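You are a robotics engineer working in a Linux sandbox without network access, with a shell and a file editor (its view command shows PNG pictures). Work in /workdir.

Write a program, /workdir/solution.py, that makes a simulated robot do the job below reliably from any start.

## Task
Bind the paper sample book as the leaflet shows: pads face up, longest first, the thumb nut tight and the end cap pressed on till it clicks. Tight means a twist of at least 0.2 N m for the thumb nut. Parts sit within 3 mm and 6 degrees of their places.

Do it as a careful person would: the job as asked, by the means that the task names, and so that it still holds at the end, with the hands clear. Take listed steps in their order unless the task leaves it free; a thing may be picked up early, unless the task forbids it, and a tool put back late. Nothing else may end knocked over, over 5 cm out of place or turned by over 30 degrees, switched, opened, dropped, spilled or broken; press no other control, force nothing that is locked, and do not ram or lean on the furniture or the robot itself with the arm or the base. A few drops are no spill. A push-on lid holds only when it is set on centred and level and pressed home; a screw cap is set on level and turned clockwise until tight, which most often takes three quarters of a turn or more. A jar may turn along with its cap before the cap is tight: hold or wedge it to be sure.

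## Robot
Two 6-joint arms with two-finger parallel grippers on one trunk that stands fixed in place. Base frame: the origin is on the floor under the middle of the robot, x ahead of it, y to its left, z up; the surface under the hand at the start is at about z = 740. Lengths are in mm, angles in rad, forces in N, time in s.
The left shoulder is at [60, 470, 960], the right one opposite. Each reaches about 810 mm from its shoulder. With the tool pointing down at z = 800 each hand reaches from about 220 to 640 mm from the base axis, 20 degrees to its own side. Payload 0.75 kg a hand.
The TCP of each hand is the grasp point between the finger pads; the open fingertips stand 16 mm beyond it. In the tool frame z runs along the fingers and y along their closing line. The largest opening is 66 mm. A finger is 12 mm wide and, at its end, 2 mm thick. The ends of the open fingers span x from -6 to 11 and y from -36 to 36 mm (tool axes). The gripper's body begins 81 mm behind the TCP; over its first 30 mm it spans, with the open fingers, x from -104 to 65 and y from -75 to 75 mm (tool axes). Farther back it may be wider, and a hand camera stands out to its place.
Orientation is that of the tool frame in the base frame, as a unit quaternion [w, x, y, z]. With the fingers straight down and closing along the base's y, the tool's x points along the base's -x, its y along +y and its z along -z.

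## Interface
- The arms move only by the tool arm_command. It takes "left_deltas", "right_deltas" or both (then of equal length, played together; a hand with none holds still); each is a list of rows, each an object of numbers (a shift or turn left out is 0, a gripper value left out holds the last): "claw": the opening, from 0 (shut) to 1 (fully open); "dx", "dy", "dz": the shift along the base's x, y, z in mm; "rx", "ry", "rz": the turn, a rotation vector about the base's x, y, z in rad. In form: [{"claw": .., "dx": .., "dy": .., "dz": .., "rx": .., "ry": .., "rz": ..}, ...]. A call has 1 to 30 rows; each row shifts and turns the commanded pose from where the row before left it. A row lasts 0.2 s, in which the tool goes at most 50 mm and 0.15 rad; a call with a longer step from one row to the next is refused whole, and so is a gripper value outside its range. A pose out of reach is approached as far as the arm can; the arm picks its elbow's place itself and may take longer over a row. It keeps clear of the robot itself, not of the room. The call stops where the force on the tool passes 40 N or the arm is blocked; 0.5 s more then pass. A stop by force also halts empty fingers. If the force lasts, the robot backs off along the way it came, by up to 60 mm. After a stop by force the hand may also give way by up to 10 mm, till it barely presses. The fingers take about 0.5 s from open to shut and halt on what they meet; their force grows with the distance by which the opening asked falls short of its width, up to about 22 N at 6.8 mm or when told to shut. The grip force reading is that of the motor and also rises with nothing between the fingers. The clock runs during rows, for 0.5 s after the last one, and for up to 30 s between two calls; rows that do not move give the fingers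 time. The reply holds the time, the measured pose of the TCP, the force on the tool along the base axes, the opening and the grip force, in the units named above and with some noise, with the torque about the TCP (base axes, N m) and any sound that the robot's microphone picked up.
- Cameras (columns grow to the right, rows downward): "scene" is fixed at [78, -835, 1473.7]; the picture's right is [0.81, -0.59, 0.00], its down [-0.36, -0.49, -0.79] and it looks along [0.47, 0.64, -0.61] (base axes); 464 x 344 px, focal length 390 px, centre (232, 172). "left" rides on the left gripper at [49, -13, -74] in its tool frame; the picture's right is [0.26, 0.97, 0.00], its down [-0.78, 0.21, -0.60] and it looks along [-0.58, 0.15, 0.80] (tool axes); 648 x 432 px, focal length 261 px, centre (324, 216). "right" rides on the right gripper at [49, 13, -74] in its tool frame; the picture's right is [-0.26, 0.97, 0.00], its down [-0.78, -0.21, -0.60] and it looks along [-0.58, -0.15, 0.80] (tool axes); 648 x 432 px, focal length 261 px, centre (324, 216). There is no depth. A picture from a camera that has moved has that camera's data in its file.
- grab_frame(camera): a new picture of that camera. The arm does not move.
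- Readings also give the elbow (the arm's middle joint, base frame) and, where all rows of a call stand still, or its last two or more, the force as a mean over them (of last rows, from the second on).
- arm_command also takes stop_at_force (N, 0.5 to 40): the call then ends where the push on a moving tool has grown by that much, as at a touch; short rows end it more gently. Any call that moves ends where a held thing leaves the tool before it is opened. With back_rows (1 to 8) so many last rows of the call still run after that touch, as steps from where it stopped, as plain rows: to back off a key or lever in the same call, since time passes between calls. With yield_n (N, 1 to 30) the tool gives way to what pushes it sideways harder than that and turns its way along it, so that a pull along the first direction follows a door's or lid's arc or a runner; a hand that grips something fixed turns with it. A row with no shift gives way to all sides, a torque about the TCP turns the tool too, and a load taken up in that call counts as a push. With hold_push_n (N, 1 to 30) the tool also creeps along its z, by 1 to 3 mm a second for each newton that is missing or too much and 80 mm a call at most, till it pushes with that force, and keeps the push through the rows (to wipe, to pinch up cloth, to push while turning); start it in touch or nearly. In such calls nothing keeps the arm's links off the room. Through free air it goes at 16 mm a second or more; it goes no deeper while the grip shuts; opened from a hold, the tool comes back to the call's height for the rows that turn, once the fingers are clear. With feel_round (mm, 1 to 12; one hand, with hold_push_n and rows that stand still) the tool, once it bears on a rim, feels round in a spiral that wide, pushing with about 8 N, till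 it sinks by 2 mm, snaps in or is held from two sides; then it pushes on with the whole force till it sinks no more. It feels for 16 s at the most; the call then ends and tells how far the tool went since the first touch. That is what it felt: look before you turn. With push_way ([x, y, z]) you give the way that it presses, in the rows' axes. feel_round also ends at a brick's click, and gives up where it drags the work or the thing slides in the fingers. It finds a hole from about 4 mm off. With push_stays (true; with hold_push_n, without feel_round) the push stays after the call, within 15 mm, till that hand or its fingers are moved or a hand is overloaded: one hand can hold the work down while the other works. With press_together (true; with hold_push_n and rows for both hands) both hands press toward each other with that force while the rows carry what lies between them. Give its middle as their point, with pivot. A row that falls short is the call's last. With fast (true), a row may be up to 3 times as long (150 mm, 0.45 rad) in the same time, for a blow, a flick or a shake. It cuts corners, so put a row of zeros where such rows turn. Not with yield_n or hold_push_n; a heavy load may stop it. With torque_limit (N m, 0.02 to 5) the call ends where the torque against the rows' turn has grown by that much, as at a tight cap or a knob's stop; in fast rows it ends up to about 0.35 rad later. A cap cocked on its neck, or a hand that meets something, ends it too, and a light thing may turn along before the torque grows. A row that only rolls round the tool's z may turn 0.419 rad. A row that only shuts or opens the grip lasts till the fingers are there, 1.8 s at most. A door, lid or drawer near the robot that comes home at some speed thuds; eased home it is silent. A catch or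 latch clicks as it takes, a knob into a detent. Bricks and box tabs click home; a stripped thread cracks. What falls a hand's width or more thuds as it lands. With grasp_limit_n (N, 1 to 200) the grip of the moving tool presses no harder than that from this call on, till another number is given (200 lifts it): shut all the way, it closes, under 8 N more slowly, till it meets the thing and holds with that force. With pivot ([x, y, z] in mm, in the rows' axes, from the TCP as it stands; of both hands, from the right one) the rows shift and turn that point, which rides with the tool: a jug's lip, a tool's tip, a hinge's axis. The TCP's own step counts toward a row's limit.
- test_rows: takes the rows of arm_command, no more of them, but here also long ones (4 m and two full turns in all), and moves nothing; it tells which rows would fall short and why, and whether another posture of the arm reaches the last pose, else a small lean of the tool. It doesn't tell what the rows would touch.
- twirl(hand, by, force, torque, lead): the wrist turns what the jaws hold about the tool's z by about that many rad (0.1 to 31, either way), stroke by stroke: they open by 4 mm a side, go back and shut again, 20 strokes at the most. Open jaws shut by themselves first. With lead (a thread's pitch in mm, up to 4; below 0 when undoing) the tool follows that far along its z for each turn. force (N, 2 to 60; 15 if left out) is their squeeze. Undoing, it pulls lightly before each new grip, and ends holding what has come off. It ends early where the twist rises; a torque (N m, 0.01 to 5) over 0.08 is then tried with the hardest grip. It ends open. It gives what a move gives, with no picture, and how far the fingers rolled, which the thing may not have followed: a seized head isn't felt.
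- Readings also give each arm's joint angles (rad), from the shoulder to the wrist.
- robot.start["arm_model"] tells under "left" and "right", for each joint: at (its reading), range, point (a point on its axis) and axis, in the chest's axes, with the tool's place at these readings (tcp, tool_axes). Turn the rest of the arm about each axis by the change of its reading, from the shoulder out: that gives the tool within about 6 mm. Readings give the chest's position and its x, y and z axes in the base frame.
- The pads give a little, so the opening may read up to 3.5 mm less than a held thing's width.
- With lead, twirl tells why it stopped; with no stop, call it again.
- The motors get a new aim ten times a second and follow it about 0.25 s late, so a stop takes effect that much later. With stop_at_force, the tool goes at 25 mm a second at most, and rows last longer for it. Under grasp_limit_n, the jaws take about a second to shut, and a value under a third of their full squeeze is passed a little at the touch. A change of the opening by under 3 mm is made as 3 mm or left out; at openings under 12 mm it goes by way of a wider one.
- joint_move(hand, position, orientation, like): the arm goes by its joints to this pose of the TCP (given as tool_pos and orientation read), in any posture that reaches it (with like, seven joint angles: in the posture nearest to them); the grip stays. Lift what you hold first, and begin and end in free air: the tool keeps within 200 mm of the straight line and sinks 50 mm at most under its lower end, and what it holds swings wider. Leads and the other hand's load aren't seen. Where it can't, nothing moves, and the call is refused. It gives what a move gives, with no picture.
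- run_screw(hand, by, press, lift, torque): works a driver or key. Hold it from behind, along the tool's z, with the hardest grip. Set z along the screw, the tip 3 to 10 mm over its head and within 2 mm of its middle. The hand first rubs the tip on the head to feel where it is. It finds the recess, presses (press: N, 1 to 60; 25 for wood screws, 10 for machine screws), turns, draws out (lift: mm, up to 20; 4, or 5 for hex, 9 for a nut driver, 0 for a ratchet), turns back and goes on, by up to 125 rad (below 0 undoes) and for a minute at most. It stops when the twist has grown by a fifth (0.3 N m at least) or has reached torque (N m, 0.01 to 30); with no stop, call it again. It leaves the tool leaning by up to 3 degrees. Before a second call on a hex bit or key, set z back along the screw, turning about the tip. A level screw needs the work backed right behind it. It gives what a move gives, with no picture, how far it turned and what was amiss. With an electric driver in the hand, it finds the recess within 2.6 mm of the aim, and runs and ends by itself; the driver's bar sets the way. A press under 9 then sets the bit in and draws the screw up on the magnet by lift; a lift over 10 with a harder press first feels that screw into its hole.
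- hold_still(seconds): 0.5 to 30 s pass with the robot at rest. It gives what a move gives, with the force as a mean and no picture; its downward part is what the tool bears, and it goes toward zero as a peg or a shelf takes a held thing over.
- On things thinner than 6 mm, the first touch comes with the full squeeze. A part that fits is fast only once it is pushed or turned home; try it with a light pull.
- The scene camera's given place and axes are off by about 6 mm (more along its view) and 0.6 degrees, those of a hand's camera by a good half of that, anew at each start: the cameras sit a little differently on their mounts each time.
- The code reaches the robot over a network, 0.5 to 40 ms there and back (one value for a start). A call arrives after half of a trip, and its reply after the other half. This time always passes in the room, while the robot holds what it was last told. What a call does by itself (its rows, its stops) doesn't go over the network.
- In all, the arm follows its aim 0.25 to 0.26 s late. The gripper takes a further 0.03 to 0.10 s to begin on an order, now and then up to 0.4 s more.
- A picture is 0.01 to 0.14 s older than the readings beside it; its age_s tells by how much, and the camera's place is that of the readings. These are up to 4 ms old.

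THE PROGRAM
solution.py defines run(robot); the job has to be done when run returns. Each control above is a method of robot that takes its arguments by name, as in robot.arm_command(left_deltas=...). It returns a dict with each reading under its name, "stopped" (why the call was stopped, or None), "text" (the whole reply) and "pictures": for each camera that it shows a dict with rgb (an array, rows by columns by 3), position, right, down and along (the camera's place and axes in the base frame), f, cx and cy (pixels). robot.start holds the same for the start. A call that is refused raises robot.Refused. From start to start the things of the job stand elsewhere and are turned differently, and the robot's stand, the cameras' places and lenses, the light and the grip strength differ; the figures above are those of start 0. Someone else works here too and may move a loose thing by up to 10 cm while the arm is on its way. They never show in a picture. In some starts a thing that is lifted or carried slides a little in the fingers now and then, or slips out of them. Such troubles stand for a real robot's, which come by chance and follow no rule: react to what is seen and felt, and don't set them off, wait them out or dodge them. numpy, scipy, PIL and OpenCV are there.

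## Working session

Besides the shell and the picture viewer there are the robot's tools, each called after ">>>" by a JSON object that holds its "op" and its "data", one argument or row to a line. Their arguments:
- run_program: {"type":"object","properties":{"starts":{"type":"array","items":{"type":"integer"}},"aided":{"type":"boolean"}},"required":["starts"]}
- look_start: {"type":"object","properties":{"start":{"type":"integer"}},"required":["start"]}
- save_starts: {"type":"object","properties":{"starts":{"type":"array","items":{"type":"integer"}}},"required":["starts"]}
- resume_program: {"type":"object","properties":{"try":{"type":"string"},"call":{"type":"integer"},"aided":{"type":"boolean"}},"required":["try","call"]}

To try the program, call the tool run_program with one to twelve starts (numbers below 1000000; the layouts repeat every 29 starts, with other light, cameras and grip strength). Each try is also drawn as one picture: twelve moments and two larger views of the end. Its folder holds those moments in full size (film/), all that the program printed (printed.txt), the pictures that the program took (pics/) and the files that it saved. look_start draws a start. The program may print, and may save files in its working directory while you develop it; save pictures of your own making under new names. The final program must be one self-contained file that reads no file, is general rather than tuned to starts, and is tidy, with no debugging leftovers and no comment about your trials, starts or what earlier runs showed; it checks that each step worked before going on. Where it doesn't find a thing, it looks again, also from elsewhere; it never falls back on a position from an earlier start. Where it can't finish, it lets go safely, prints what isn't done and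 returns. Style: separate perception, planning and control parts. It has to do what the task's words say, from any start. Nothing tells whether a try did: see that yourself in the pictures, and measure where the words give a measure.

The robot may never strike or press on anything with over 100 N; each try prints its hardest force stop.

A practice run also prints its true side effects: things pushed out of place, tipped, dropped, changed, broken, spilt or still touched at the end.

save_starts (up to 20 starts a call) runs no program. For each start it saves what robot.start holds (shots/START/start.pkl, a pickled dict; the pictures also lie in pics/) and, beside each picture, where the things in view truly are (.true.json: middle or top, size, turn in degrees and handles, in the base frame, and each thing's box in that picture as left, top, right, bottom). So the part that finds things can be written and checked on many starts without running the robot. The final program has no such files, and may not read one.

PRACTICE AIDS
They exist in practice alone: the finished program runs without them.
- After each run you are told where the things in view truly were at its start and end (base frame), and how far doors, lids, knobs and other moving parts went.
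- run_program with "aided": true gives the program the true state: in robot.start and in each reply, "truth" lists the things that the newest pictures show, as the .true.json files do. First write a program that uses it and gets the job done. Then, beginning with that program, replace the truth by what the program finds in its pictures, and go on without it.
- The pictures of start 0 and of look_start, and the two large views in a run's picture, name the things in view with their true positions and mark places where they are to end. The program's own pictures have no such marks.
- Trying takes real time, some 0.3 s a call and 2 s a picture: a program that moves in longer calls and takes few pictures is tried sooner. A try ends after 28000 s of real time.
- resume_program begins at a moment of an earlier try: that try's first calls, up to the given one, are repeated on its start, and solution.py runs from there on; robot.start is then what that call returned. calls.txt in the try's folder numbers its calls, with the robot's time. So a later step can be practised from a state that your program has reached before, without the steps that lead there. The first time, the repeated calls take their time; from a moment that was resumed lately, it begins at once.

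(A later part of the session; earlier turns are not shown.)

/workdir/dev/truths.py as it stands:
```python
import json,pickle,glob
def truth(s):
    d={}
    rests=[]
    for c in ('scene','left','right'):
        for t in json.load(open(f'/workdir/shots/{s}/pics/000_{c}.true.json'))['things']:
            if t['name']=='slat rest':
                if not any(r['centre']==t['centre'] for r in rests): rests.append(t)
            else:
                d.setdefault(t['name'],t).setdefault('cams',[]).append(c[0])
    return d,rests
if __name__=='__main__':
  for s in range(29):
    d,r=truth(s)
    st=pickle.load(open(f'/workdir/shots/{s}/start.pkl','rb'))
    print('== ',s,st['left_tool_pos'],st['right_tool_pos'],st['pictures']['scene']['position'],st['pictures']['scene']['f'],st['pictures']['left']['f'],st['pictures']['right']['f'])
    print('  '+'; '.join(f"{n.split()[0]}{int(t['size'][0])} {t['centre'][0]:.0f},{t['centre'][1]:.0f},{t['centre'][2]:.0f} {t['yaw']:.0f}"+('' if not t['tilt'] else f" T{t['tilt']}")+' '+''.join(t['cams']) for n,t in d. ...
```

View /workdir/v/a.png

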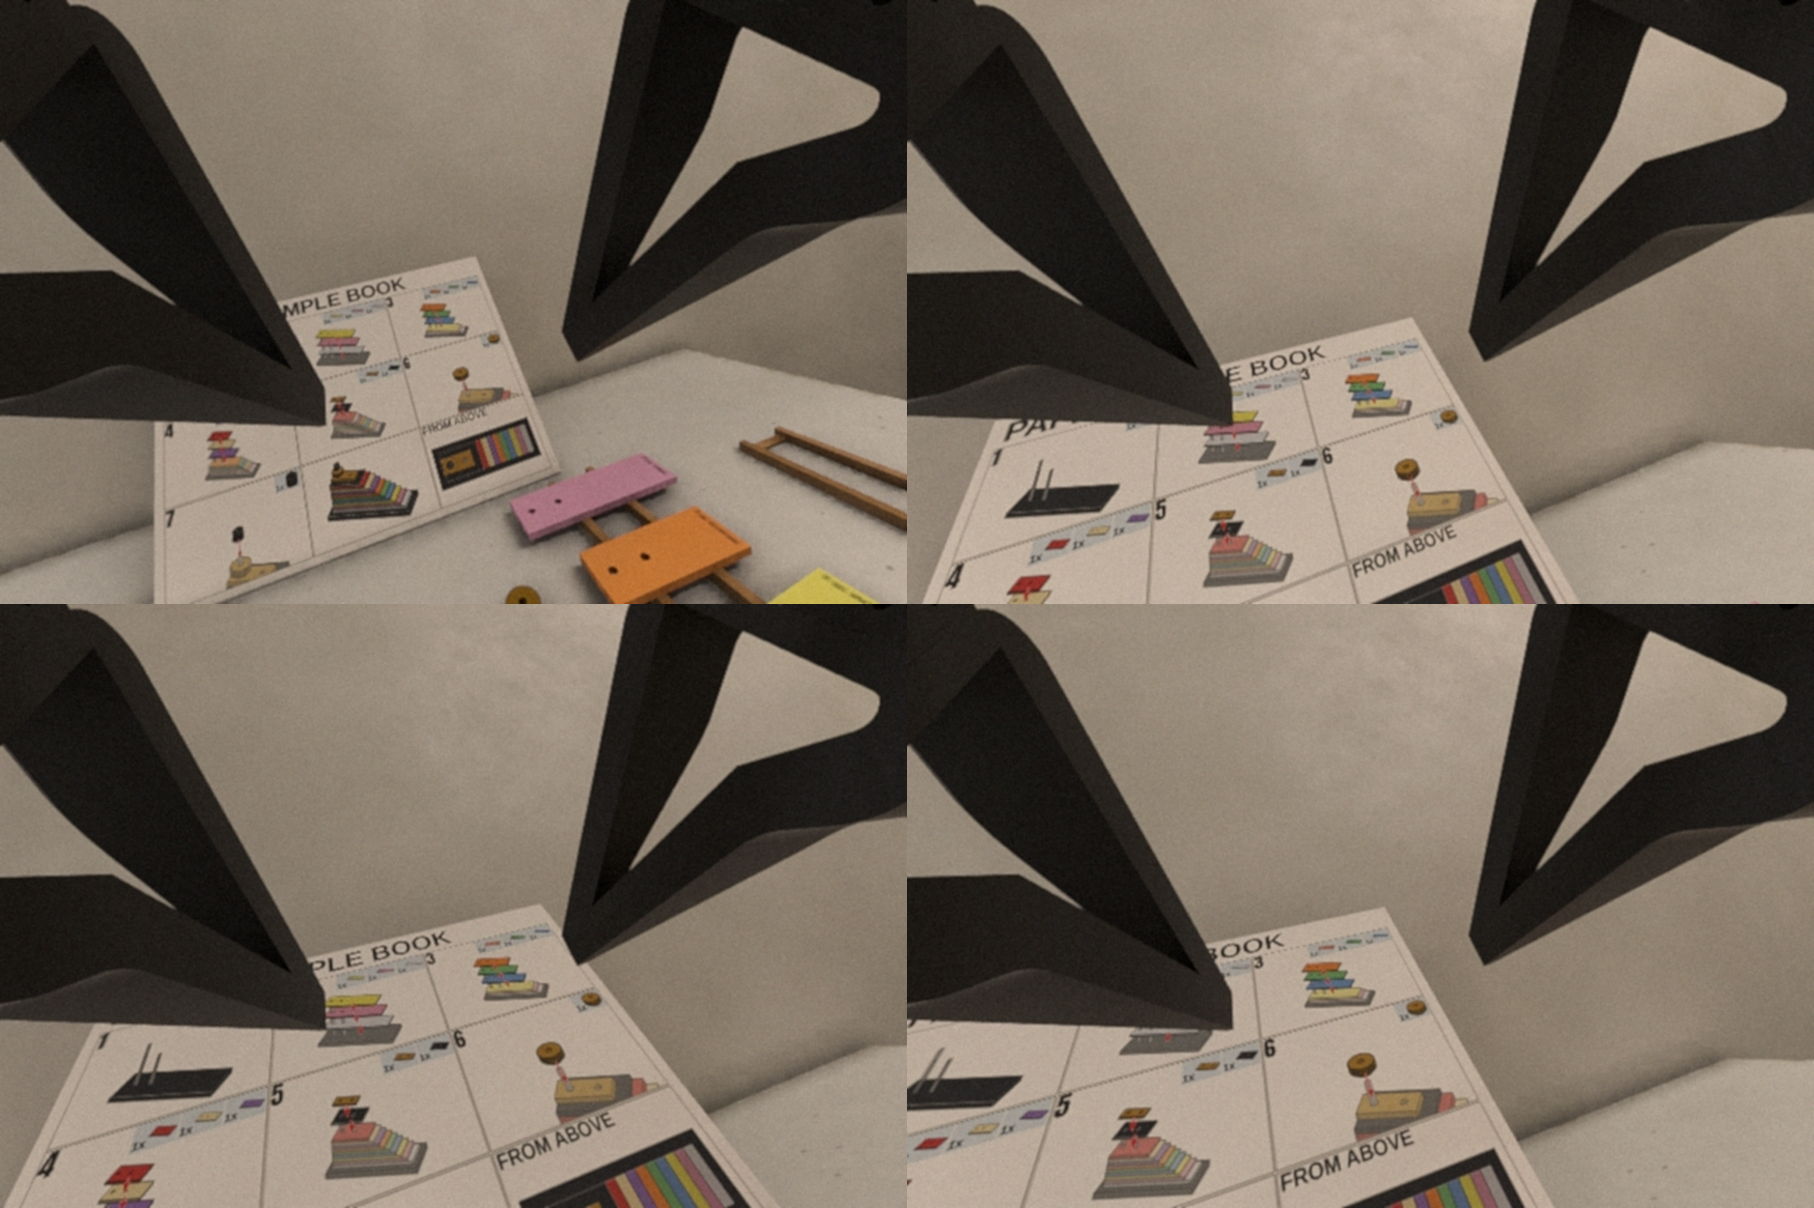

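View /workdir/v/c.png

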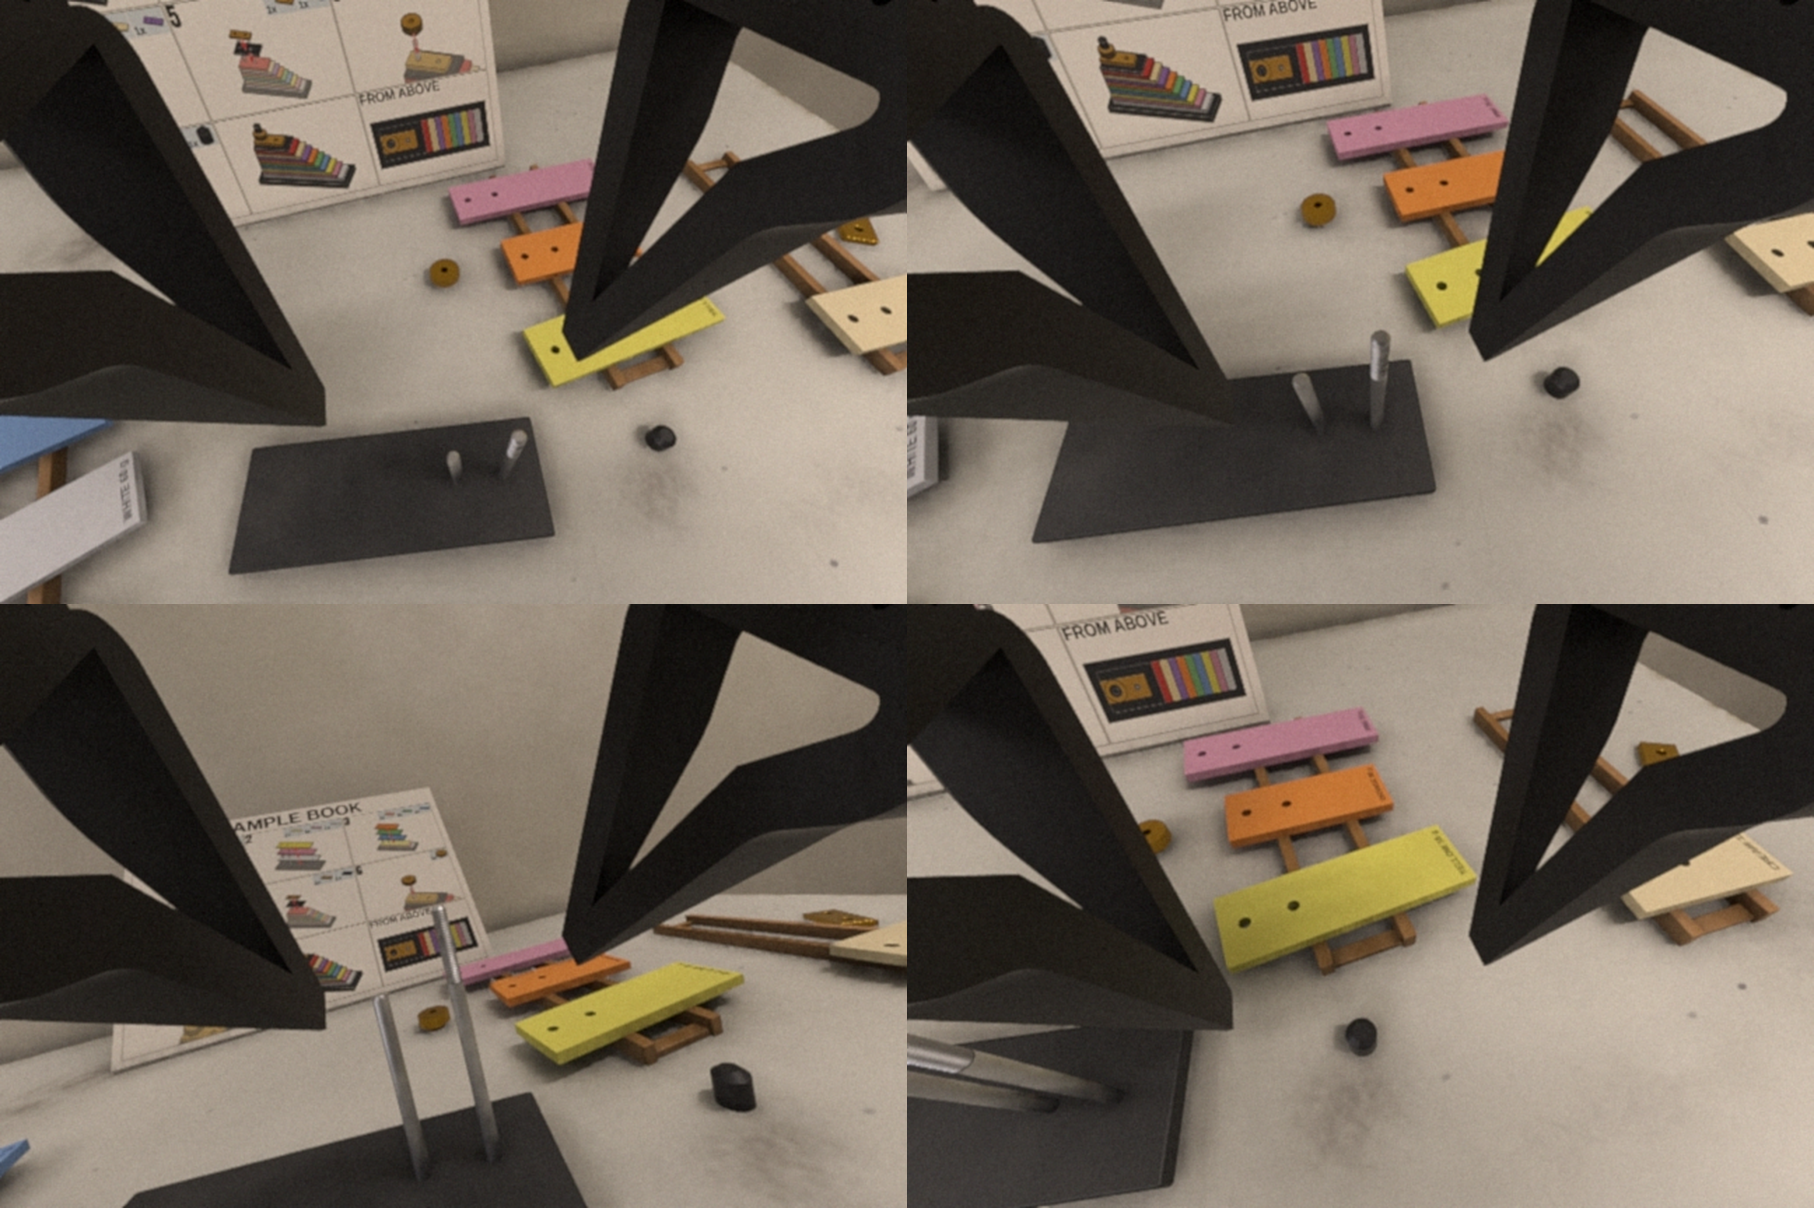

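View /workdir/v/d.png

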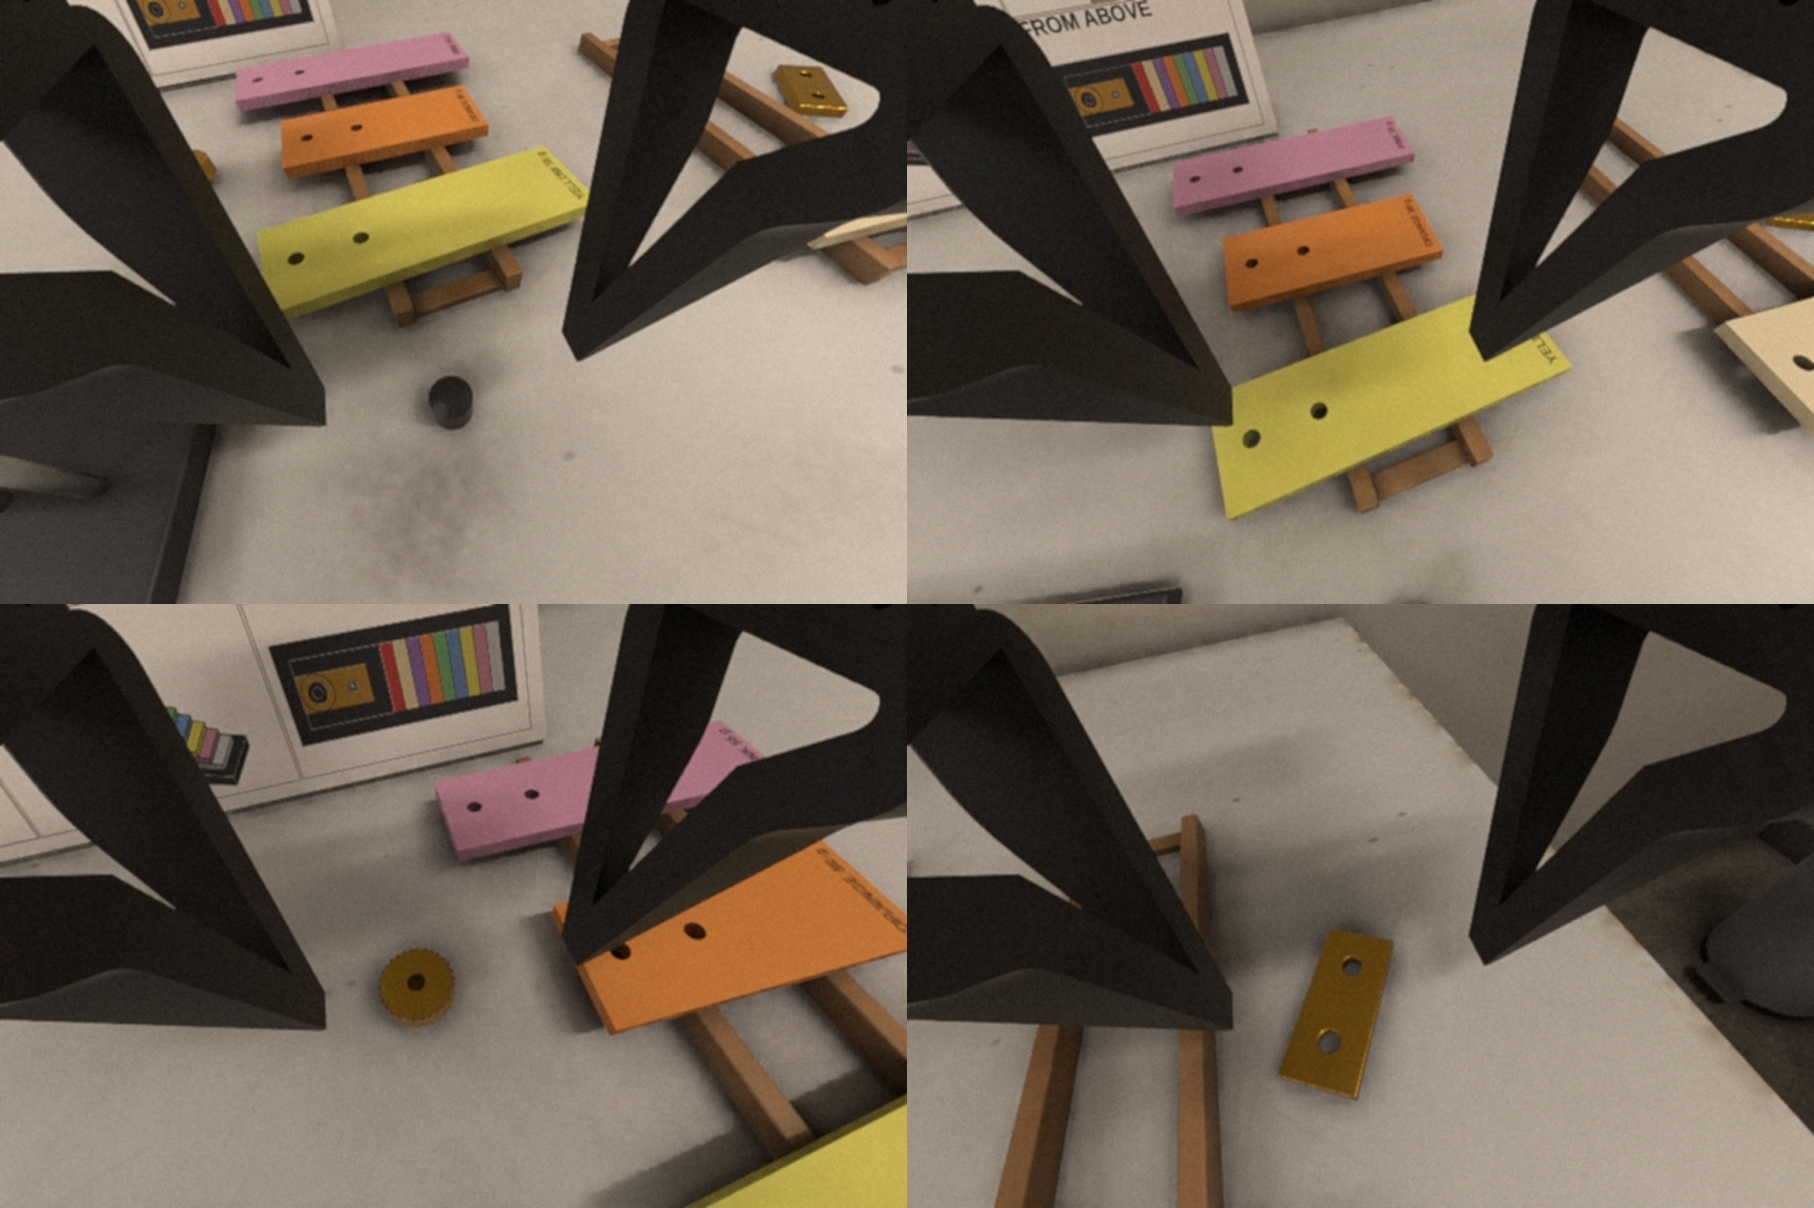

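```bash
cd /workdir; cat > dev/reach.py <<'E'
import numpy as np,pickle
from truths import truth
S={'L':np.array([60,470.]),'R':np.array([60,-470.])}
print('start: posts(xy) dL dR | others: nearest shoulder distance, angle between long axis and radial')
for s in range(29):
    d,r=truth(s)
    t=d['sample book stand']; a=np.radians(t['yaw']); p=np.array(t['centre'][:2])-72*np.array([np.cos(a),np.sin(a)])
    out=f"{s:2d} post {p[0]:.0f},{p[1]:.0f} yaw {t['yaw']:.0f} L{np.linalg.norm(p-S['L']):.0f} R{np.linalg.norm(p-S['R']):.0f} |"
    for n,t in d.items():
        if 'stand' in n: continue
        c=np.array(t['centre'][:2]); h=min(S,key=lambda h:np.linalg.norm(c-S[h])); v=c-S[h]; D=np.linalg.norm(v)
        ang=abs((np.degrees(np.arctan2(v[1],v[0]))-t['yaw']+90)%180-90)
        if D>590: out+=f" {n.split()[0]} {h}{D:.0f}"+(f"/{ang:.0f}" if n[:3] not in('thu','end') else '')
    print(out)
st=pickle.load(open('/workdir/shots/0/start.pkl','rb'))
for s in (0,1,2,3,7):
  st=pickle.load(open(f'/workdir/shots/{s}/start.pkl','rb'))
  for h in('left','right'):
    m=st['arm_model'][h]; P=np.array(m['point']); print(s,h,P[1],np.round(np.linalg.norm(np.diff(np.vstack([P,m['tcp']]),axis=0),axis=1),1),st['chest position'])
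E
cd dev; python3 reach.py
```

```text
start: posts(xy) dL dR | others: nearest shoulder distance, angle between long axis and radial
 0 post 432,-176 yaw 80 L746 R475 | pink R640/72 red L708/83 cover L622/82 thumb R615
 1 post 528,-209 yaw 174 L824 R536 | white L646/35 pink R605/80 blue L702/45 green L599/28 thumb L657 end R663
 2 post 395,-77 yaw 4 L642 R517 | pink R637/81 blue L666/74 clamp R603/86 end R623
 3 post 637,-13 yaw -178 L753 R736 | pink R641/52 end L666
 4 post 505,-255 yaw 173 L851 R495 | white L593/70 pink R613/83 blue L675/77 thumb R649
 5 post 352,-78 yaw 18 L621 R488 | white L624/56 pink R634/59 blue L698/65 red L632/68 clamp R708/30 end R724
 6 post 490,42 yaw 1 L607 R668 | white L601/58 pink R620/72 blue L676/67 red L598/90
 7 post 486,-56 yaw -92 L677 R594 | white L610/35 blue L667/46 thumb R607
 8 post 436,-186 yaw 135 L756 R471 | white L649/45 pink R626/74 blue L714/54 red L621/66 thumb R666 end R633
 9 post 507,-65 yaw 162 L698 R603 | white L613/57 blue L688/65 clamp R689/41 thumb R688 end L697
10 post 358,-72 yaw -96 L619 R497 | white L606/49 blue L675/59 red L694/68 cover L614/66 clamp R591/37 thumb R686
11 post 485,-35 yaw 168 L660 R608 | pink R620/59 blue L645/70 thumb R670 end R717
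12 post 453,-145 yaw 147 L730 R510 | blue L608/45 red L608/49 clamp R719/8 thumb R703
13 post 442,-67 yaw -9 L659 R555 | blue L637/59 red L699/73 cover L618/71 thumb R693
14 post 454,-149 yaw 4 L734 R508 | white L600/42 pink R644/70 blue L663/52 red L671/68 cover L591/65 thumb R656
15 post 303,-123 yaw 15 L641 R424 | white L600/69 blue L682/76 red L658/88 thumb R665
16 post 527,-211 yaw -162 L826 R535 | white R607/54 blue R675/53 red L649/60
17 post 500,-156 yaw -6 L766 R541 | white L613/40 pink R617/79 blue L673/50
18 post 489,53 yaw -84 L599 R676 | pink R651/73 blue L662/72 red L591/79 clamp R602/36 end R655
19 post 428,56 yaw -101 L554 R642 | white L599/59 blue L675/67 red L649/90 clamp R622/57 thumb L618
20 post 397,-98 yaw -22 L661 R502 | pink R615/66 blue L633/58 red L615/62 thumb R667
21 post 519,19 yaw -93 L643 R670 | white L594/58 blue L670/67 red L594/84 clamp R660/6 thumb R691
22 post 465,-254 yaw 165 L829 R459 | white L628/57 pink R598/79 blue L702/65 red L604/57 clamp R620/10 thumb R675
23 post 378,-209 yaw 48 L749 R412 | white L617/58 pink R610/74 blue L692/67 red L658/68 thumb R674
24 post 601,-116 yaw 73 L797 R647 | white L605/51 blue L675/60 clamp R614/17
25 post 447,-270 yaw 115 L836 R436 | white L623/36 blue L680/47 red L604/67 clamp R602/32 thumb R643
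26 post 453,2 yaw -89 L611 R614 | pink R617/82 blue L652/52 red L640/69 end R622
27 post 533,-220 yaw 75 L836 R536 | white L650/26 blue L695/37 green L613/19 red L639/53
28 post 510,-184 yaw 170 L793 R533 | white L604/65 pink R626/69 blue L684/73 thumb R623
0 left [ 60. 470.   0.] [ 48.    0.  305.8 200.1 100.  104.7  95. ] [0.2, 0.2, 960.0]
0 right [  60. -470.    0.] [ 48.1   0.  305.9 200.1  99.9 104.7  95. ] [0.2, 0.2, 960.0]
1 left [ 60. 470.   0.] [ 48.    0.  305.9 200.  100.  104.8  94.9] [0.1, 0.1, 959.8]
1 right [  60. -470.    0.] [ 48.1   0.  305.8 200.  100.  104.7  95. ] [0.1, 0.1, 959.8]
2 left [ 60. 470.   0.] [ 48.    0.  305.9 200.  100.  104.7  95. ] [0.1, -0.1, 960.1]
2 right [  60. -470.    0.] [ 48.1   0.  305.9 199.9 100.1 104.7  95. ] [0.1, -0.1, 960.1]
3 left [ 60. 470.   0.] [ 48.1   0.  305.8 200.  100.  104.8  95. ] [0.1, -0.1, 960.1]
3 right [  60. -470.    0.] [ 48.    0.  305.9 200.  100.  104.8  95. ] [0.1, -0.1, 960.1]
7 left [ 60. 470.   0.] [ 48.1   0.  305.8 200.1  99.9 104.7  95. ] [-0.0, -0.0, 960.0]
7 right [  60. -470.    0.] [ 48.    0.  305.9 200.  100.1 104.7  95. ] [-0.0, -0.0, 960.0]
```

```bash
cd /workdir; cat > dev/xlib.py <<'E'
import numpy as np, time, pickle
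from scipy.spatial.transform import Rotation as Rot

def q2R(q): return Rot.from_quat([q[1],q[2],q[3],q[0]]).as_matrix()
DOWN=np.diag([-1.,1,-1])
def pose(yaw,pitch=0): return Rot.from_euler('z',yaw,degrees=True).as_matrix()@Rot.from_euler('y',-pitch,degrees=True).as_matrix()@DOWN
class X:
    def __init__(s,robot):
        s.robot=robot; s.log=[]; s.last=robot.start
        s.cmd={h:(np.array(robot.start[h+'_tool_pos']),q2R(robot.start[h+'_orientation'])) for h in('left','right')}
        s.log.append(('start',{},robot.start,dict(s.cmd)))
    def call(s,name,**kw):
        r=getattr(s.robot,name)(**kw)
        s.log.append((name,kw,r,dict(s.cmd)))
        if 'time_s' in r: s.last=r
        return r
    def save(s): pickle.dump(s.log,open('log.pkl','wb'))
    def rows(s,h,p,R,step=40,claw=None):
        p0,R0=s.cmd[h]; p=np.array(p,float)
        rv=Rot.from_matrix(R@R0.T).as_rotvec(); d=p-p0
        n=int(max(1,np.ceil(np.linalg.norm(d)/step),np.ceil(np.linalg.norm(rv)/0.13)))
        row=dict(dx=d[0]/n,dy=d[1]/n,dz=d[2]/n,rx=rv[0]/n,ry=rv[1]/n,rz=rv[2]/n)
        if claw is not None: row['claw']=claw
        s.cmd[h]=(p,R)
        return [row]*n
    def go(s,h,p,R,claw=None,step=40,extra=0,**kw):
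        r=s.call('arm_command',**{h+'_deltas':s.rows(h,p,R,step,claw)+[{'dx':0}]*extra},**kw)
        s.show(h,r); return r
    def show(s,h,r):
        p,R=s.cmd[h]
        e=Rot.from_matrix(q2R(r[h+'_orientation'])@R.T).as_rotvec()
        print(len(s.log)-1,h,np.round(p,1),'err',np.round(np.array(r[h+'_tool_pos'])-p,1),np.round(np.degrees(e),1),'F',r[h+'_force'],'w',r[h+'_grip_width'],r[h+'_grasp_force'],r['stopped'],r['time_s'])
    def settle(s,h,p,R,n=2):
        p=np.array(p,float); s.go(h,p,R)
        for i in range(n):
            e=p-np.array(s.last[h+'_tool_pos']); E=R@q2R(s.last[h+'_orientation']).T
            s.go(h,s.cmd[h][0]+e,E@s.cmd[h][1])
    def grab(s,c): return s.call('grab_frame',camera=c)
E
cat > dev/e1.py <<'E'
def run(robot):
    x=X(robot); h='right'; R=pose(0)
    P=np.array([490,-300,830.])
    x.go(h,[450,-300,900],R)
    x.go(h,P,R); x.grab(h)
    x.show(h,x.call('hold_still',seconds=1.0))
    x.show(h,x.call('hold_still',seconds=3.0)); x.grab(h)
    for ax in (2,0,1):
        d=np.zeros(3); d[ax]=1
        for k in [4,8,12,16,20,24,28,29,30,26,22,18,14,10,6,2,-2,-3,-4,0]:
            x.go(h,P+d*k,R)
            if k in(28,30,12,-4,10,0,20): x.grab(h)
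    for amp in (12,):
        rows=[]
        for k in range(12):
            a=amp*(1-k/12)*(-1)**k
            rows+=x.rows(h,P+np.array([a*.6,a*.6,a*1.2]),R)*1
        rows+=x.rows(h,P,R)
        x.show(h,x.call('arm_command',right_deltas=rows)); x.grab(h)
    # stand
    R=pose(-10+90)
    x.go(h,[450,-250,920],R)
    x.settle(h,[433,-172,900],R); x.grab(h)
    x.settle(h,[433,-172,800],R); x.grab(h)
    p=x.cmd[h][0]
    x.go(h,p,R,claw=0); x.grab(h)
    for k in (10,20,30,40): x.go(h,p+[0,0,k],R,extra=3); x.grab('scene')
    x.go(h,p,R,step=5)
    for k in (20,40,60,80,100): x.go(h,p+[-k,0,0],R,step=5,extra=3); x.grab('scene')
    x.go(h,x.cmd[h][0],R,claw=1)
    x.go(h,x.cmd[h][0]+[0,0,150],R); x.grab(h)
    x.save()
E
cat dev/xlib.py dev/e1.py > solution.py
```

```text
(no output)
```

>>> {"op": "run_program", "data": {
  "starts": [0],
  "aided": true
}}

```text
start 0: the program ran to its end; ended at 85 s after 122 calls; force stops 0; side effects: none; picture: runs/005_start0/film.png
truly, at the start (base frame, mm): sample book stand middle [445.0, -105.0, 797.0], turned 80.0 degrees; white sample pad middle [470.0, 132.0, 755.0], turned -74.0 degrees; pink sample pad middle [675.0, -292.0, 755.0], turned -92.0 degrees; yellow sample pad middle [506.0, -299.0, 755.0], turned -86.0 degrees; blue sample pad middle [553.0, 151.0, 755.0], turned -79.0 degrees; green sample pad middle [387.0, 113.0, 755.0], turned -74.0 degrees; orange sample pad middle [590.0, -295.0, 755.0], turned -92.0 degrees; purple sample pad middle [582.0, 341.0, 755.0], turned -96.0 degrees; cream sample pad middle [457.0, -491.0, 755.0], turned -93.0 degrees; red sample pad middle [751.0, 317.0, 755.0], turned -95.0 degrees; cover board middle [666.0, 329.0, 754.0], turned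 -95.0 degrees; clamp plate middle [548.0, -567.0, 743.0], turned -32.0 degrees; thumb nut middle [603.0, -182.0, 747.0], turned 75.0 degrees; end cap middle [425.0, -283.0, 748.0], turned -155.0 degrees; slat rest middle [470.0, 132.0, 746.0], turned -77.0 degrees
truly, at the end (base frame, mm): sample book stand middle [386.0, -116.0, 797.0], turned 52.0 degrees; white sample pad middle [470.0, 132.0, 755.0], turned -74.0 degrees; pink sample pad middle [675.0, -292.0, 755.0], turned -92.0 degrees; yellow sample pad middle [506.0, -299.0, 755.0], turned -86.0 degrees; blue sample pad middle [553.0, 151.0, 755.0], turned -79.0 degrees; green sample pad middle [387.0, 113.0, 755.0], turned -74.0 degrees; orange sample pad middle [590.0, -295.0, 755.0], turned -92.0 degrees; purple sample pad middle [582.0, 341.0, 755.0], turned -96.0 degrees; cream sample pad middle [457.0, -491.0, 755.0], turned -93.0 degrees; red sample pad middle [751.0, 317.0, 755.0], turned -95.0 degrees; cover board middle [666.0, 329.0, 754.0], turned -95.0 degrees; clamp plate middle [548.0, -567.0, 743.0], turned -32.0 degrees; thumb nut middle [603.0, -182.0, 747.0], turned 75.0 degrees; end cap middle [425.0, -283.0, 748.0], turned -155.0 degrees; slat rest middle [470.0, 132.0, 746.0], turned -77.0 degrees; slat rest middle [590.0, -295.0, 746.0], turned -88.0 degrees
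 6.7, -4.0] w 66.0 0.0 None 52.2
86 right [ 490. -300.  830.] err [ -7.2  -5.9 -11.1] [-0.2  1.6  0. ] F [6.2, 0.8, -4.6] w 66.0 0.2 None 52.9
88 right [ 490. -300.  830.] err [ -7.6  -4.  -11.6] [-0.1  1.3 -0.1] F [6.6, 2.3, -4.7] w 66.0 0.1 None 56.1
90 right [ 450. -250.  920.] err [ -4.1  -5.1 -15.4] [-0.7  3.2 -0.7] F [0.2, -1.3, -8.3] w 66.0 0.1 None 58.9
91 right [ 433. -172.  900.] err [-4.8 -4.6 -0.7] [-0.   1.6 -0.1] F [-11.7, -9.0, -0.3] w 66.0 0.1 None 60.0
92 right [ 437.8 -167.4  900.7] err [-5.  -4.8 -0.6] [-0.1  1.9 -0.3] F [-12.1, -9.5, 0.6] w 66.0 0.1 None 60.7
93 right [ 438.  -167.2  900.6] err [-3.9 -3.8 -0.9] [ 0.1  1.7 -0.4] F [-7.8, -7.2, 1.2] w 66.0 0.1 None 61.5
95 right [ 433. -172.  800.] err [-1.7 -3.6  6. ] [ 0.3  0.9 -0.1] F [2.1, 1.7, 4.0] w 66.0 0.0 None 62.6
96 right [ 434.7 -168.4  794. ] err [-2.8 -6.   3.1] [ 0.3  1.3 -0.1] F [-3.0, -2.8, 4.2] w 66.0 0.1 None 63.4
97 right [ 435.8 -166.   796.9] err [-2.9 -6.9  0.4] [ 0.5  1.4 -0.1] F [-11.9, -10.6, 1.2] w 66.0 0.1 None 64.1
99 right [ 435.8 -166.   796.9] err [-2.5 -6.8  0.8] [ 0.1  0.7 -0.1] F [-11.8, -9.9, 1.8] w 6.3 21.8 None 64.9
101 right [ 435.8 -166.   806.9] err [-5.3 -6.6 -8. ] [-0.1  1.7 -0.1] F [-10.4, -7.9, -5.9] w 6.1 21.6 None 66.2
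103 right [ 435.8 -166.   816.9] err [ -8.   -7.5 -16.3] [-0.7  2.7  0.1] F [-4.8, -3.5, -10.7] w 5.8 21.7 None 67.6
105 right [ 435.8 -166.   826.9] err [-10.   -8.7 -24.3] [-1.3  3.4  0.1] F [0.1, 1.1, -15.0] w 5.8 21.6 None 68.9
107 right [ 435.8 -166.   836.9] err [-10.4  -8.9 -29. ] [-1.7  3.8  0.1] F [2.5, 3.1, -17.5] w 5.8 22.4 None 70.3
109 right [ 435.8 -166.   796.9] err [-4.  -8.9  3.1] [-0.4  1.7 -0.1] F [-2.1, -3.5, 9.6] w 5.8 22.1 None 72.5
110 right [ 415.8 -166.   796.9] err [ 6.9 -7.7  0.8] [ 0.5  0.3 -0.4] F [20.6, 10.0, 1.4] w 6.1 22.0 None 74.4
112 right [ 395.8 -166.   796.9] err [ 4.5 -4.7  0.6] [ 0.7  0.4 -0.2] F [18.9, 12.2, 1.4] w 6.5 21.8 None 76.3
114 right [ 375.8 -166.   796.9] err [ 6.4 -6.   0.2] [ 0.7  0.4 -0.4] F [18.7, 11.2, -0.9] w 6.3 22.6 None 78.3
116 right [ 355.8 -166.   796.9] err [ 5.7 -3.6  0. ] [ 0.6  0.5 -0.2] F [17.1, 10.9, -0.6] w 6.1 21.7 None 80.3
118 right [ 335.8 -166.   796.9] err [ 7.6 -5.2  0. ] [ 0.6  0.4 -0.4] F [19.1, 9.9, -1.3] w 6.3 22.6 None 82.2
120 right [ 335.8 -166.   796.9] err [-1.3 -4.1 -1.9] [ 0.1  1.5 -0.3] F [4.0, 4.1, -0.9] w 65.8 0.0 None 83.4
121 right [ 335.8 -166.   946.9] err [ -3.   -4.1 -12.5] [-1.1  2.4 -0.2] F [-0.2, 0.1, -7.8] w 65.8 0.0 None 84.7
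```

```bash
cd /workdir; head -70 runs/005_start0/printed.txt; ls runs/005_start0
```

```text
1 right [ 450. -300.  900.] err [-3.8 -2.1  5. ] [ 0.2 -0.1 -0.2] F [0.5, 0.2, 4.8] w 66.0 0.0 None 2.2
2 right [ 490. -300.  830.] err [-6.8 -3.3  1.6] [ 0.   0.6 -0.2] F [-13.6, -4.1, 2.9] w 66.0 0.1 None 3.3
4 right [ 490. -300.  830.] err [-5.9 -3.5  1.1] [ 0.   0.5 -0.3] F [-11.7, -3.8, 3.5] w 66.0 0.0 None 4.9
5 right [ 490. -300.  830.] err [-5.5 -3.4  1.3] [ 0.   0.3 -0.3] F [-9.3, -3.2, 3.3] w 66.0 0.1 None 8.4
7 right [ 490. -300.  834.] err [-5.6 -3.5 -2.7] [ 0.   0.5 -0.3] F [-10.7, -3.6, -0.6] w 66.0 0.0 None 9.2
8 right [ 490. -300.  838.] err [-6.7 -3.6 -6.2] [-0.1  0.9 -0.3] F [-9.2, -3.2, -2.5] w 66.0 0.0 None 9.9
9 right [ 490. -300.  842.] err [-7.1 -3.7 -8.9] [-0.3  1.3 -0.3] F [-6.6, -2.5, -5.0] w 66.0 0.2 None 10.6
11 right [ 490. -300.  846.] err [ -7.3  -4.  -11.6] [-0.5  1.6 -0.3] F [-4.2, -0.8, -6.2] w 66.0 0.1 None 11.4
12 right [ 490. -300.  850.] err [ -8.4  -4.6 -15.3] [-0.5  1.9 -0.3] F [-0.4, 0.2, -7.7] w 66.0 0.1 None 12.1
14 right [ 490. -300.  854.] err [ -8.1  -4.3 -15.7] [-0.6  2.1 -0.2] F [-0.9, -0.3, -8.2] w 66.0 0.0 None 12.9
15 right [ 490. -300.  858.] err [ -8.6  -4.2 -15.8] [-0.6  2.1 -0.2] F [-0.8, -0.5, -8.4] w 66.0 0.1 None 13.6
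17 right [ 490. -300.  859.] err [ -8.   -4.1 -15.6] [-0.6  1.9 -0.3] F [-1.5, -0.1, -9.0] w 66.0 0.0 None 14.4
18 right [ 490. -300.  860.] err [ -8.1  -4.2 -15.4] [-0.5  1.9 -0.3] F [1.7, -0.3, -8.7] w 66.0 0.0 None 15.1
20 right [ 490. -300.  856.] err [ -7.6  -4.  -11.1] [-0.5  1.8 -0.2] F [5.5, 2.5, -3.5] w 66.0 0.1 None 15.9
21 right [ 490. -300.  852.] err [-5.6 -3.2 -7.2] [-0.2  1.3 -0.3] F [9.5, 3.4, -0.9] w 66.0 0.1 None 16.6
22 right [ 490. -300.  848.] err [-4.  -2.7 -3.5] [-0.1  0.8 -0.3] F [10.1, 4.0, 1.0] w 66.0 0.1 None 17.3
23 right [ 490. -300.  844.] err [-3.6 -2.5 -0.2] [ 0.   0.5 -0.3] F [7.2, 4.0, 2.2] w 66.0 0.0 None 18.1
24 right [ 490. -300.  840.] err [-2.9 -2.4  2.5] [ 0.2  0.2 -0.2] F [5.5, 2.5, 4.1] w 66.0 0.2 None 18.8
26 right [ 490. -300.  836.] err [-1.7 -1.8  5.3] [ 0.3 -0.2 -0.3] F [3.1, 1.4, 4.4] w 66.0 0.0 None 19.6
27 right [ 490. -300.  832.] err [-1.9 -1.9  5.5] [ 0.3 -0.2 -0.3] F [2.8, 1.8, 5.4] w 66.0 0.0 None 20.3
28 right [ 490. -300.  828.] err [-2.  -2.1  4.8] [ 0.3 -0.2 -0.3] F [2.8, 1.6, 4.8] w 66.0 0.0 None 21.0
29 right [ 490. -300.  827.] err [-2.3 -2.3  4.6] [ 0.3 -0.2 -0.3] F [3.4, 0.9, 5.5] w 66.0 0.0 None 21.7
30 right [ 490. -300.  826.] err [-2.9 -2.6  3.3] [ 0.2  0.1 -0.3] F [-2.0, -0.7, 4.5] w 66.0 0.1 None 22.5
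32 right [ 490. -300.  830.] err [-3.  -2.6 -0.9] [ 0.2  0.1 -0.3] F [-1.7, -0.4, 0.4] w 66.0 0.2 None 23.2
34 right [ 494. -300.  830.] err [-5.6 -1.9  1.3] [ 0.2  0.1 -0.3] F [-14.0, -5.1, 1.1] w 66.0 0.0 None 24.0
35 right [ 498. -300.  830.] err [-5.8 -2.3  0.9] [ 0.2  0.1 -0.3] F [-14.2, -4.9, 0.5] w 66.0 0.0 None 24.7
36 right [ 502. -300.  830.] err [-5.6 -2.4  1. ] [ 0.2  0.1 -0.3] F [-14.3, -5.3, 1.1] w 66.0 0.1 None 25.5
38 right [ 506. -300.  830.] err [-5.2 -2.4  1.4] [ 0.2  0.1 -0.3] F [-14.7, -5.2, 1.1] w 66.0 0.0 None 26.2
39 right [ 510. -300.  830.] err [-5.3 -2.7  1.2] [ 0.2  0.2 -0.3] F [-15.2, -6.2, 0.5] w 66.0 0.0 None 27.0
41 right [ 514. -300.  830.] err [-5.4 -2.3  1.5] [ 0.2  0.2 -0.3] F [-15.5, -5.4, 0.9] w 66.0 0.2 None 27.7
42 right [ 518. -300.  830.] err [-4.8 -2.2  1.3] [ 0.2  0.1 -0.3] F [-15.5, -5.5, 1.8] w 66.0 0.0 None 28.4
44 right [ 519. -300.  830.] err [-5.5 -2.2  1.4] [ 0.2  0.1 -0.3] F [-14.8, -5.0, 0.4] w 66.0 0.1 None 29.2
45 right [ 520. -300.  830.] err [-5.4 -1.7  0.8] [ 0.2  0.2 -0.2] F [-15.1, -3.8, 1.3] w 66.0 0.1 None 30.0
47 right [ 516. -300.  830.] err [-3.1 -2.5 -0.8] [ 0.1  0.5 -0.3] F [6.5, 3.1, 3.0] w 66.0 0.0 None 30.7
48 right [ 512. -300.  830.] err [-4.3 -3.5 -5.9] [-0.1  1.  -0.2] F [10.8, 3.2, -0.1] w 66.0 0.0 None 31.4
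49 right [ 508. -300.  830.] err [ -5.8  -4.9 -12.1] [-0.3  1.6 -0.2] F [16.2, 6.2, -4.0] w 66.0 0.1 None 32.2
50 right [ 504. -300.  830.] err [ -6.2  -5.1 -13.8] [-0.2  1.7 -0.1] F [17.2, 5.1, -4.6] w 66.0 0.0 None 32.9
51 right [ 500. -300.  830.] err [ -6.1  -4.8 -14.3] [-0.2  1.7  0. ] F [17.3, 5.5, -4.9] w 66.0 0.0 None 33.6
53 right [ 496. -300.  830.] err [ -6.7  -5.2 -12.8] [-0.2  1.7  0. ] F [15.8, 6.2, -3.6] w 66.0 0.0 None 34.4
54 right [ 492. -300.  830.] err [ -6.1  -4.7 -13.3] [-0.2  1.7  0. ] F [17.1, 5.2, -5.0] w 66.0 0.1 None 35.1
55 right [ 488. -300.  830.] err [ -5.5  -5.  -13.1] [-0.2  1.7  0. ] F [16.2, 5.7, -4.0] w 66.0 0.1 None 35.9
56 right [ 487. -300.  830.] err [ -6.3  -4.6 -13.4] [-0.2  1.7  0. ] F [16.0, 5.9, -3.3] w 66.0 0.0 None 36.6
57 right [ 486. -300.  830.] err [ -6.2  -4.6 -12. ] [-0.2  1.6  0. ] F [16.1, 4.9, -4.3] w 66.0 0.1 None 37.3
59 right [ 490. -300.  830.] err [ -9.7  -4.1 -11.4] [-0.2  1.5  0. ] F [-4.1, -1.7, -6.3] w 66.0 0.1 None 38.1
61 right [ 490. -296.  830.] err [-7.1 -5.4 -8.5] [0.  1.1 0. ] F [-6.5, -3.1, -3.8] w 66.0 0.1 None 38.8
62 right [ 490. -292.  830.] err [-6.8 -4.8 -6.9] [0.1 0.9 0. ] F [-7.6, -3.6, -3.5] w 66.0 0.0 None 39.6
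63 right [ 490. -288.  830.] err [-5.8 -4.6 -4.4] [0.2 0.6 0. ] F [-8.9, -5.0, -1.7] w 66.0 0.0 None 40.3
65 right [ 490. -284.  830.] err [-5.5 -5.1 -3.1] [0.3 0.5 0. ] F [-11.3, -5.5, -1.8] w 66.0 0.0 None 41.1
66 right [ 490. -280.  830.] err [-5.8 -4.9 -1.8] [0.3 0.2 0. ] F [-11.0, -5.3, -0.7] w 66.0 0.1 None 41.8
68 right [ 490. -276.  830.] err [-4.6 -5.3  0.5] [ 0.5  0.  -0.1] F [-13.9, -6.6, 0.8] w 66.0 0.1 None 42.6
69 right [ 490. -272.  830.] err [-5.1 -4.7  0.2] [ 0.5  0.  -0.1] F [-13.8, -7.1, 0.8] w 66.0 0.0 None 43.3
71 right [ 490. -271.  830.] err [-4.9 -4.8  0.4] [ 0.5  0.  -0.1] F [-12.6, -6.7, 1.0] w 66.0 0.0 None 44.1
72 right [ 490. -270.  830.] err [-4.5 -5.5  0.7] [ 0.5  0.  -0.1] F [-14.7, -7.2, 1.1] w 66.0 0.0 None 44.8
74 right [ 490. -274.  830.] err [-4.5 -1.5  0.7] [ 0.5  0.  -0.1] F [-1.7, -0.2, 3.9] w 66.0 0.0 None 45.6
75 right [ 490. -278.  830.] err [-3.7 -1.4  0. ] [ 0.5  0.1 -0.2] F [4.6, 3.2, 3.7] w 66.0 0.1 None 46.3
76 right [ 490. -282.  830.] err [-3.8 -1.2 -1.7] [ 0.3  0.3 -0.2] F [7.0, 3.6, 1.9] w 66.0 0.1 None 47.0
77 right [ 490. -286.  830.] err [-4.3 -1.8 -3.2] [ 0.2  0.6 -0.2] F [8.6, 4.2, 2.6] w 66.0 0.0 None 47.8
78 right [ 490. -290.  830.] err [-4.3 -1.8 -4.5] [ 0.1  0.8 -0.2] F [9.1, 5.0, 0.7] w 66.0 0.0 None 48.5
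80 right [ 490. -294.  830.] err [-3.9 -1.3 -5.6] [ 0.1  0.8 -0.2] F [10.2, 5.4, 0.0] w 66.0 0.1 None 49.3
81 right [ 490. -298.  830.] err [-5.1 -2.6 -8.6] [ 0.   1.1 -0.2] F [11.5, 5.6, -1.0] w 66.0 0.2 None 50.0
82 right [ 490. -302.  830.] err [ -6.3  -2.5 -10.3] [-0.1  1.4 -0.2] F [14.4, 5.8, -3.5] w 66.0 0.1 None 50.7
83 right [ 490. -303.  830.] err [ -6.1  -2.9 -10.7] [-0.1  1.4 -0.1] F [13.7, 6.6, -3.6] w 66.0 0.1 None 51.5
84 right [ 490. -304.  830.] err [ -6.9  -3.  -11.3] [-0.2  1.6 -0.1] F [14.5, 6.7, -4.0] w 66.0 0.0 None 52.2
86 right [ 490. -300.  830.] err [ -7.2  -5.9 -11.1] [-0.2  1.6  0. ] F [6.2, 0.8, -4.6] w 66.0 0.2 None 52.9
88 right [ 490. -300.  830.] err [ -7.6  -4.  -11.6] [-0.1  1.3 -0.1] F [6.6, 2.3, -4.7] w 66.0 0.1 None 56.1
90 right [ 450. -250.  920.] err [ -4.1  -5.1 -15.4] [-0.7  3.2 -0.7] F [0.2, -1.3, -8.3] w 66.0 0.1 None 58.9
91 right [ 433. -172.  900.] err [-4.8 -4.6 -0.7] [-0.   1.6 -0.1] F [-11.7, -9.0, -0.3] w 66.0 0.1 None 60.0
92 right [ 437.8 -167.4  900.7] err [-5.  -4.8 -0.6] [-0.1  1.9 -0.3] F [-12.1, -9.5, 0.6] w 66.0 0.1 None 60.7
93 right [ 438.  -167.2  900.6] err [-3.9 -3.8 -0.9] [ 0.1  1.7 -0.4] F [-7.8, -7.2, 1.2] w 66.0 0.1 None 61.5
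95 right [ 433. -172.  800.] err [-1.7 -3.6  6. ] [ 0.3  0.9 -0.1] F [2.1, 1.7, 4.0] w 66.0 0.0 None 62.6
calls.txt
film
film.png
log.pkl
pics
printed.txt
solution.py
```

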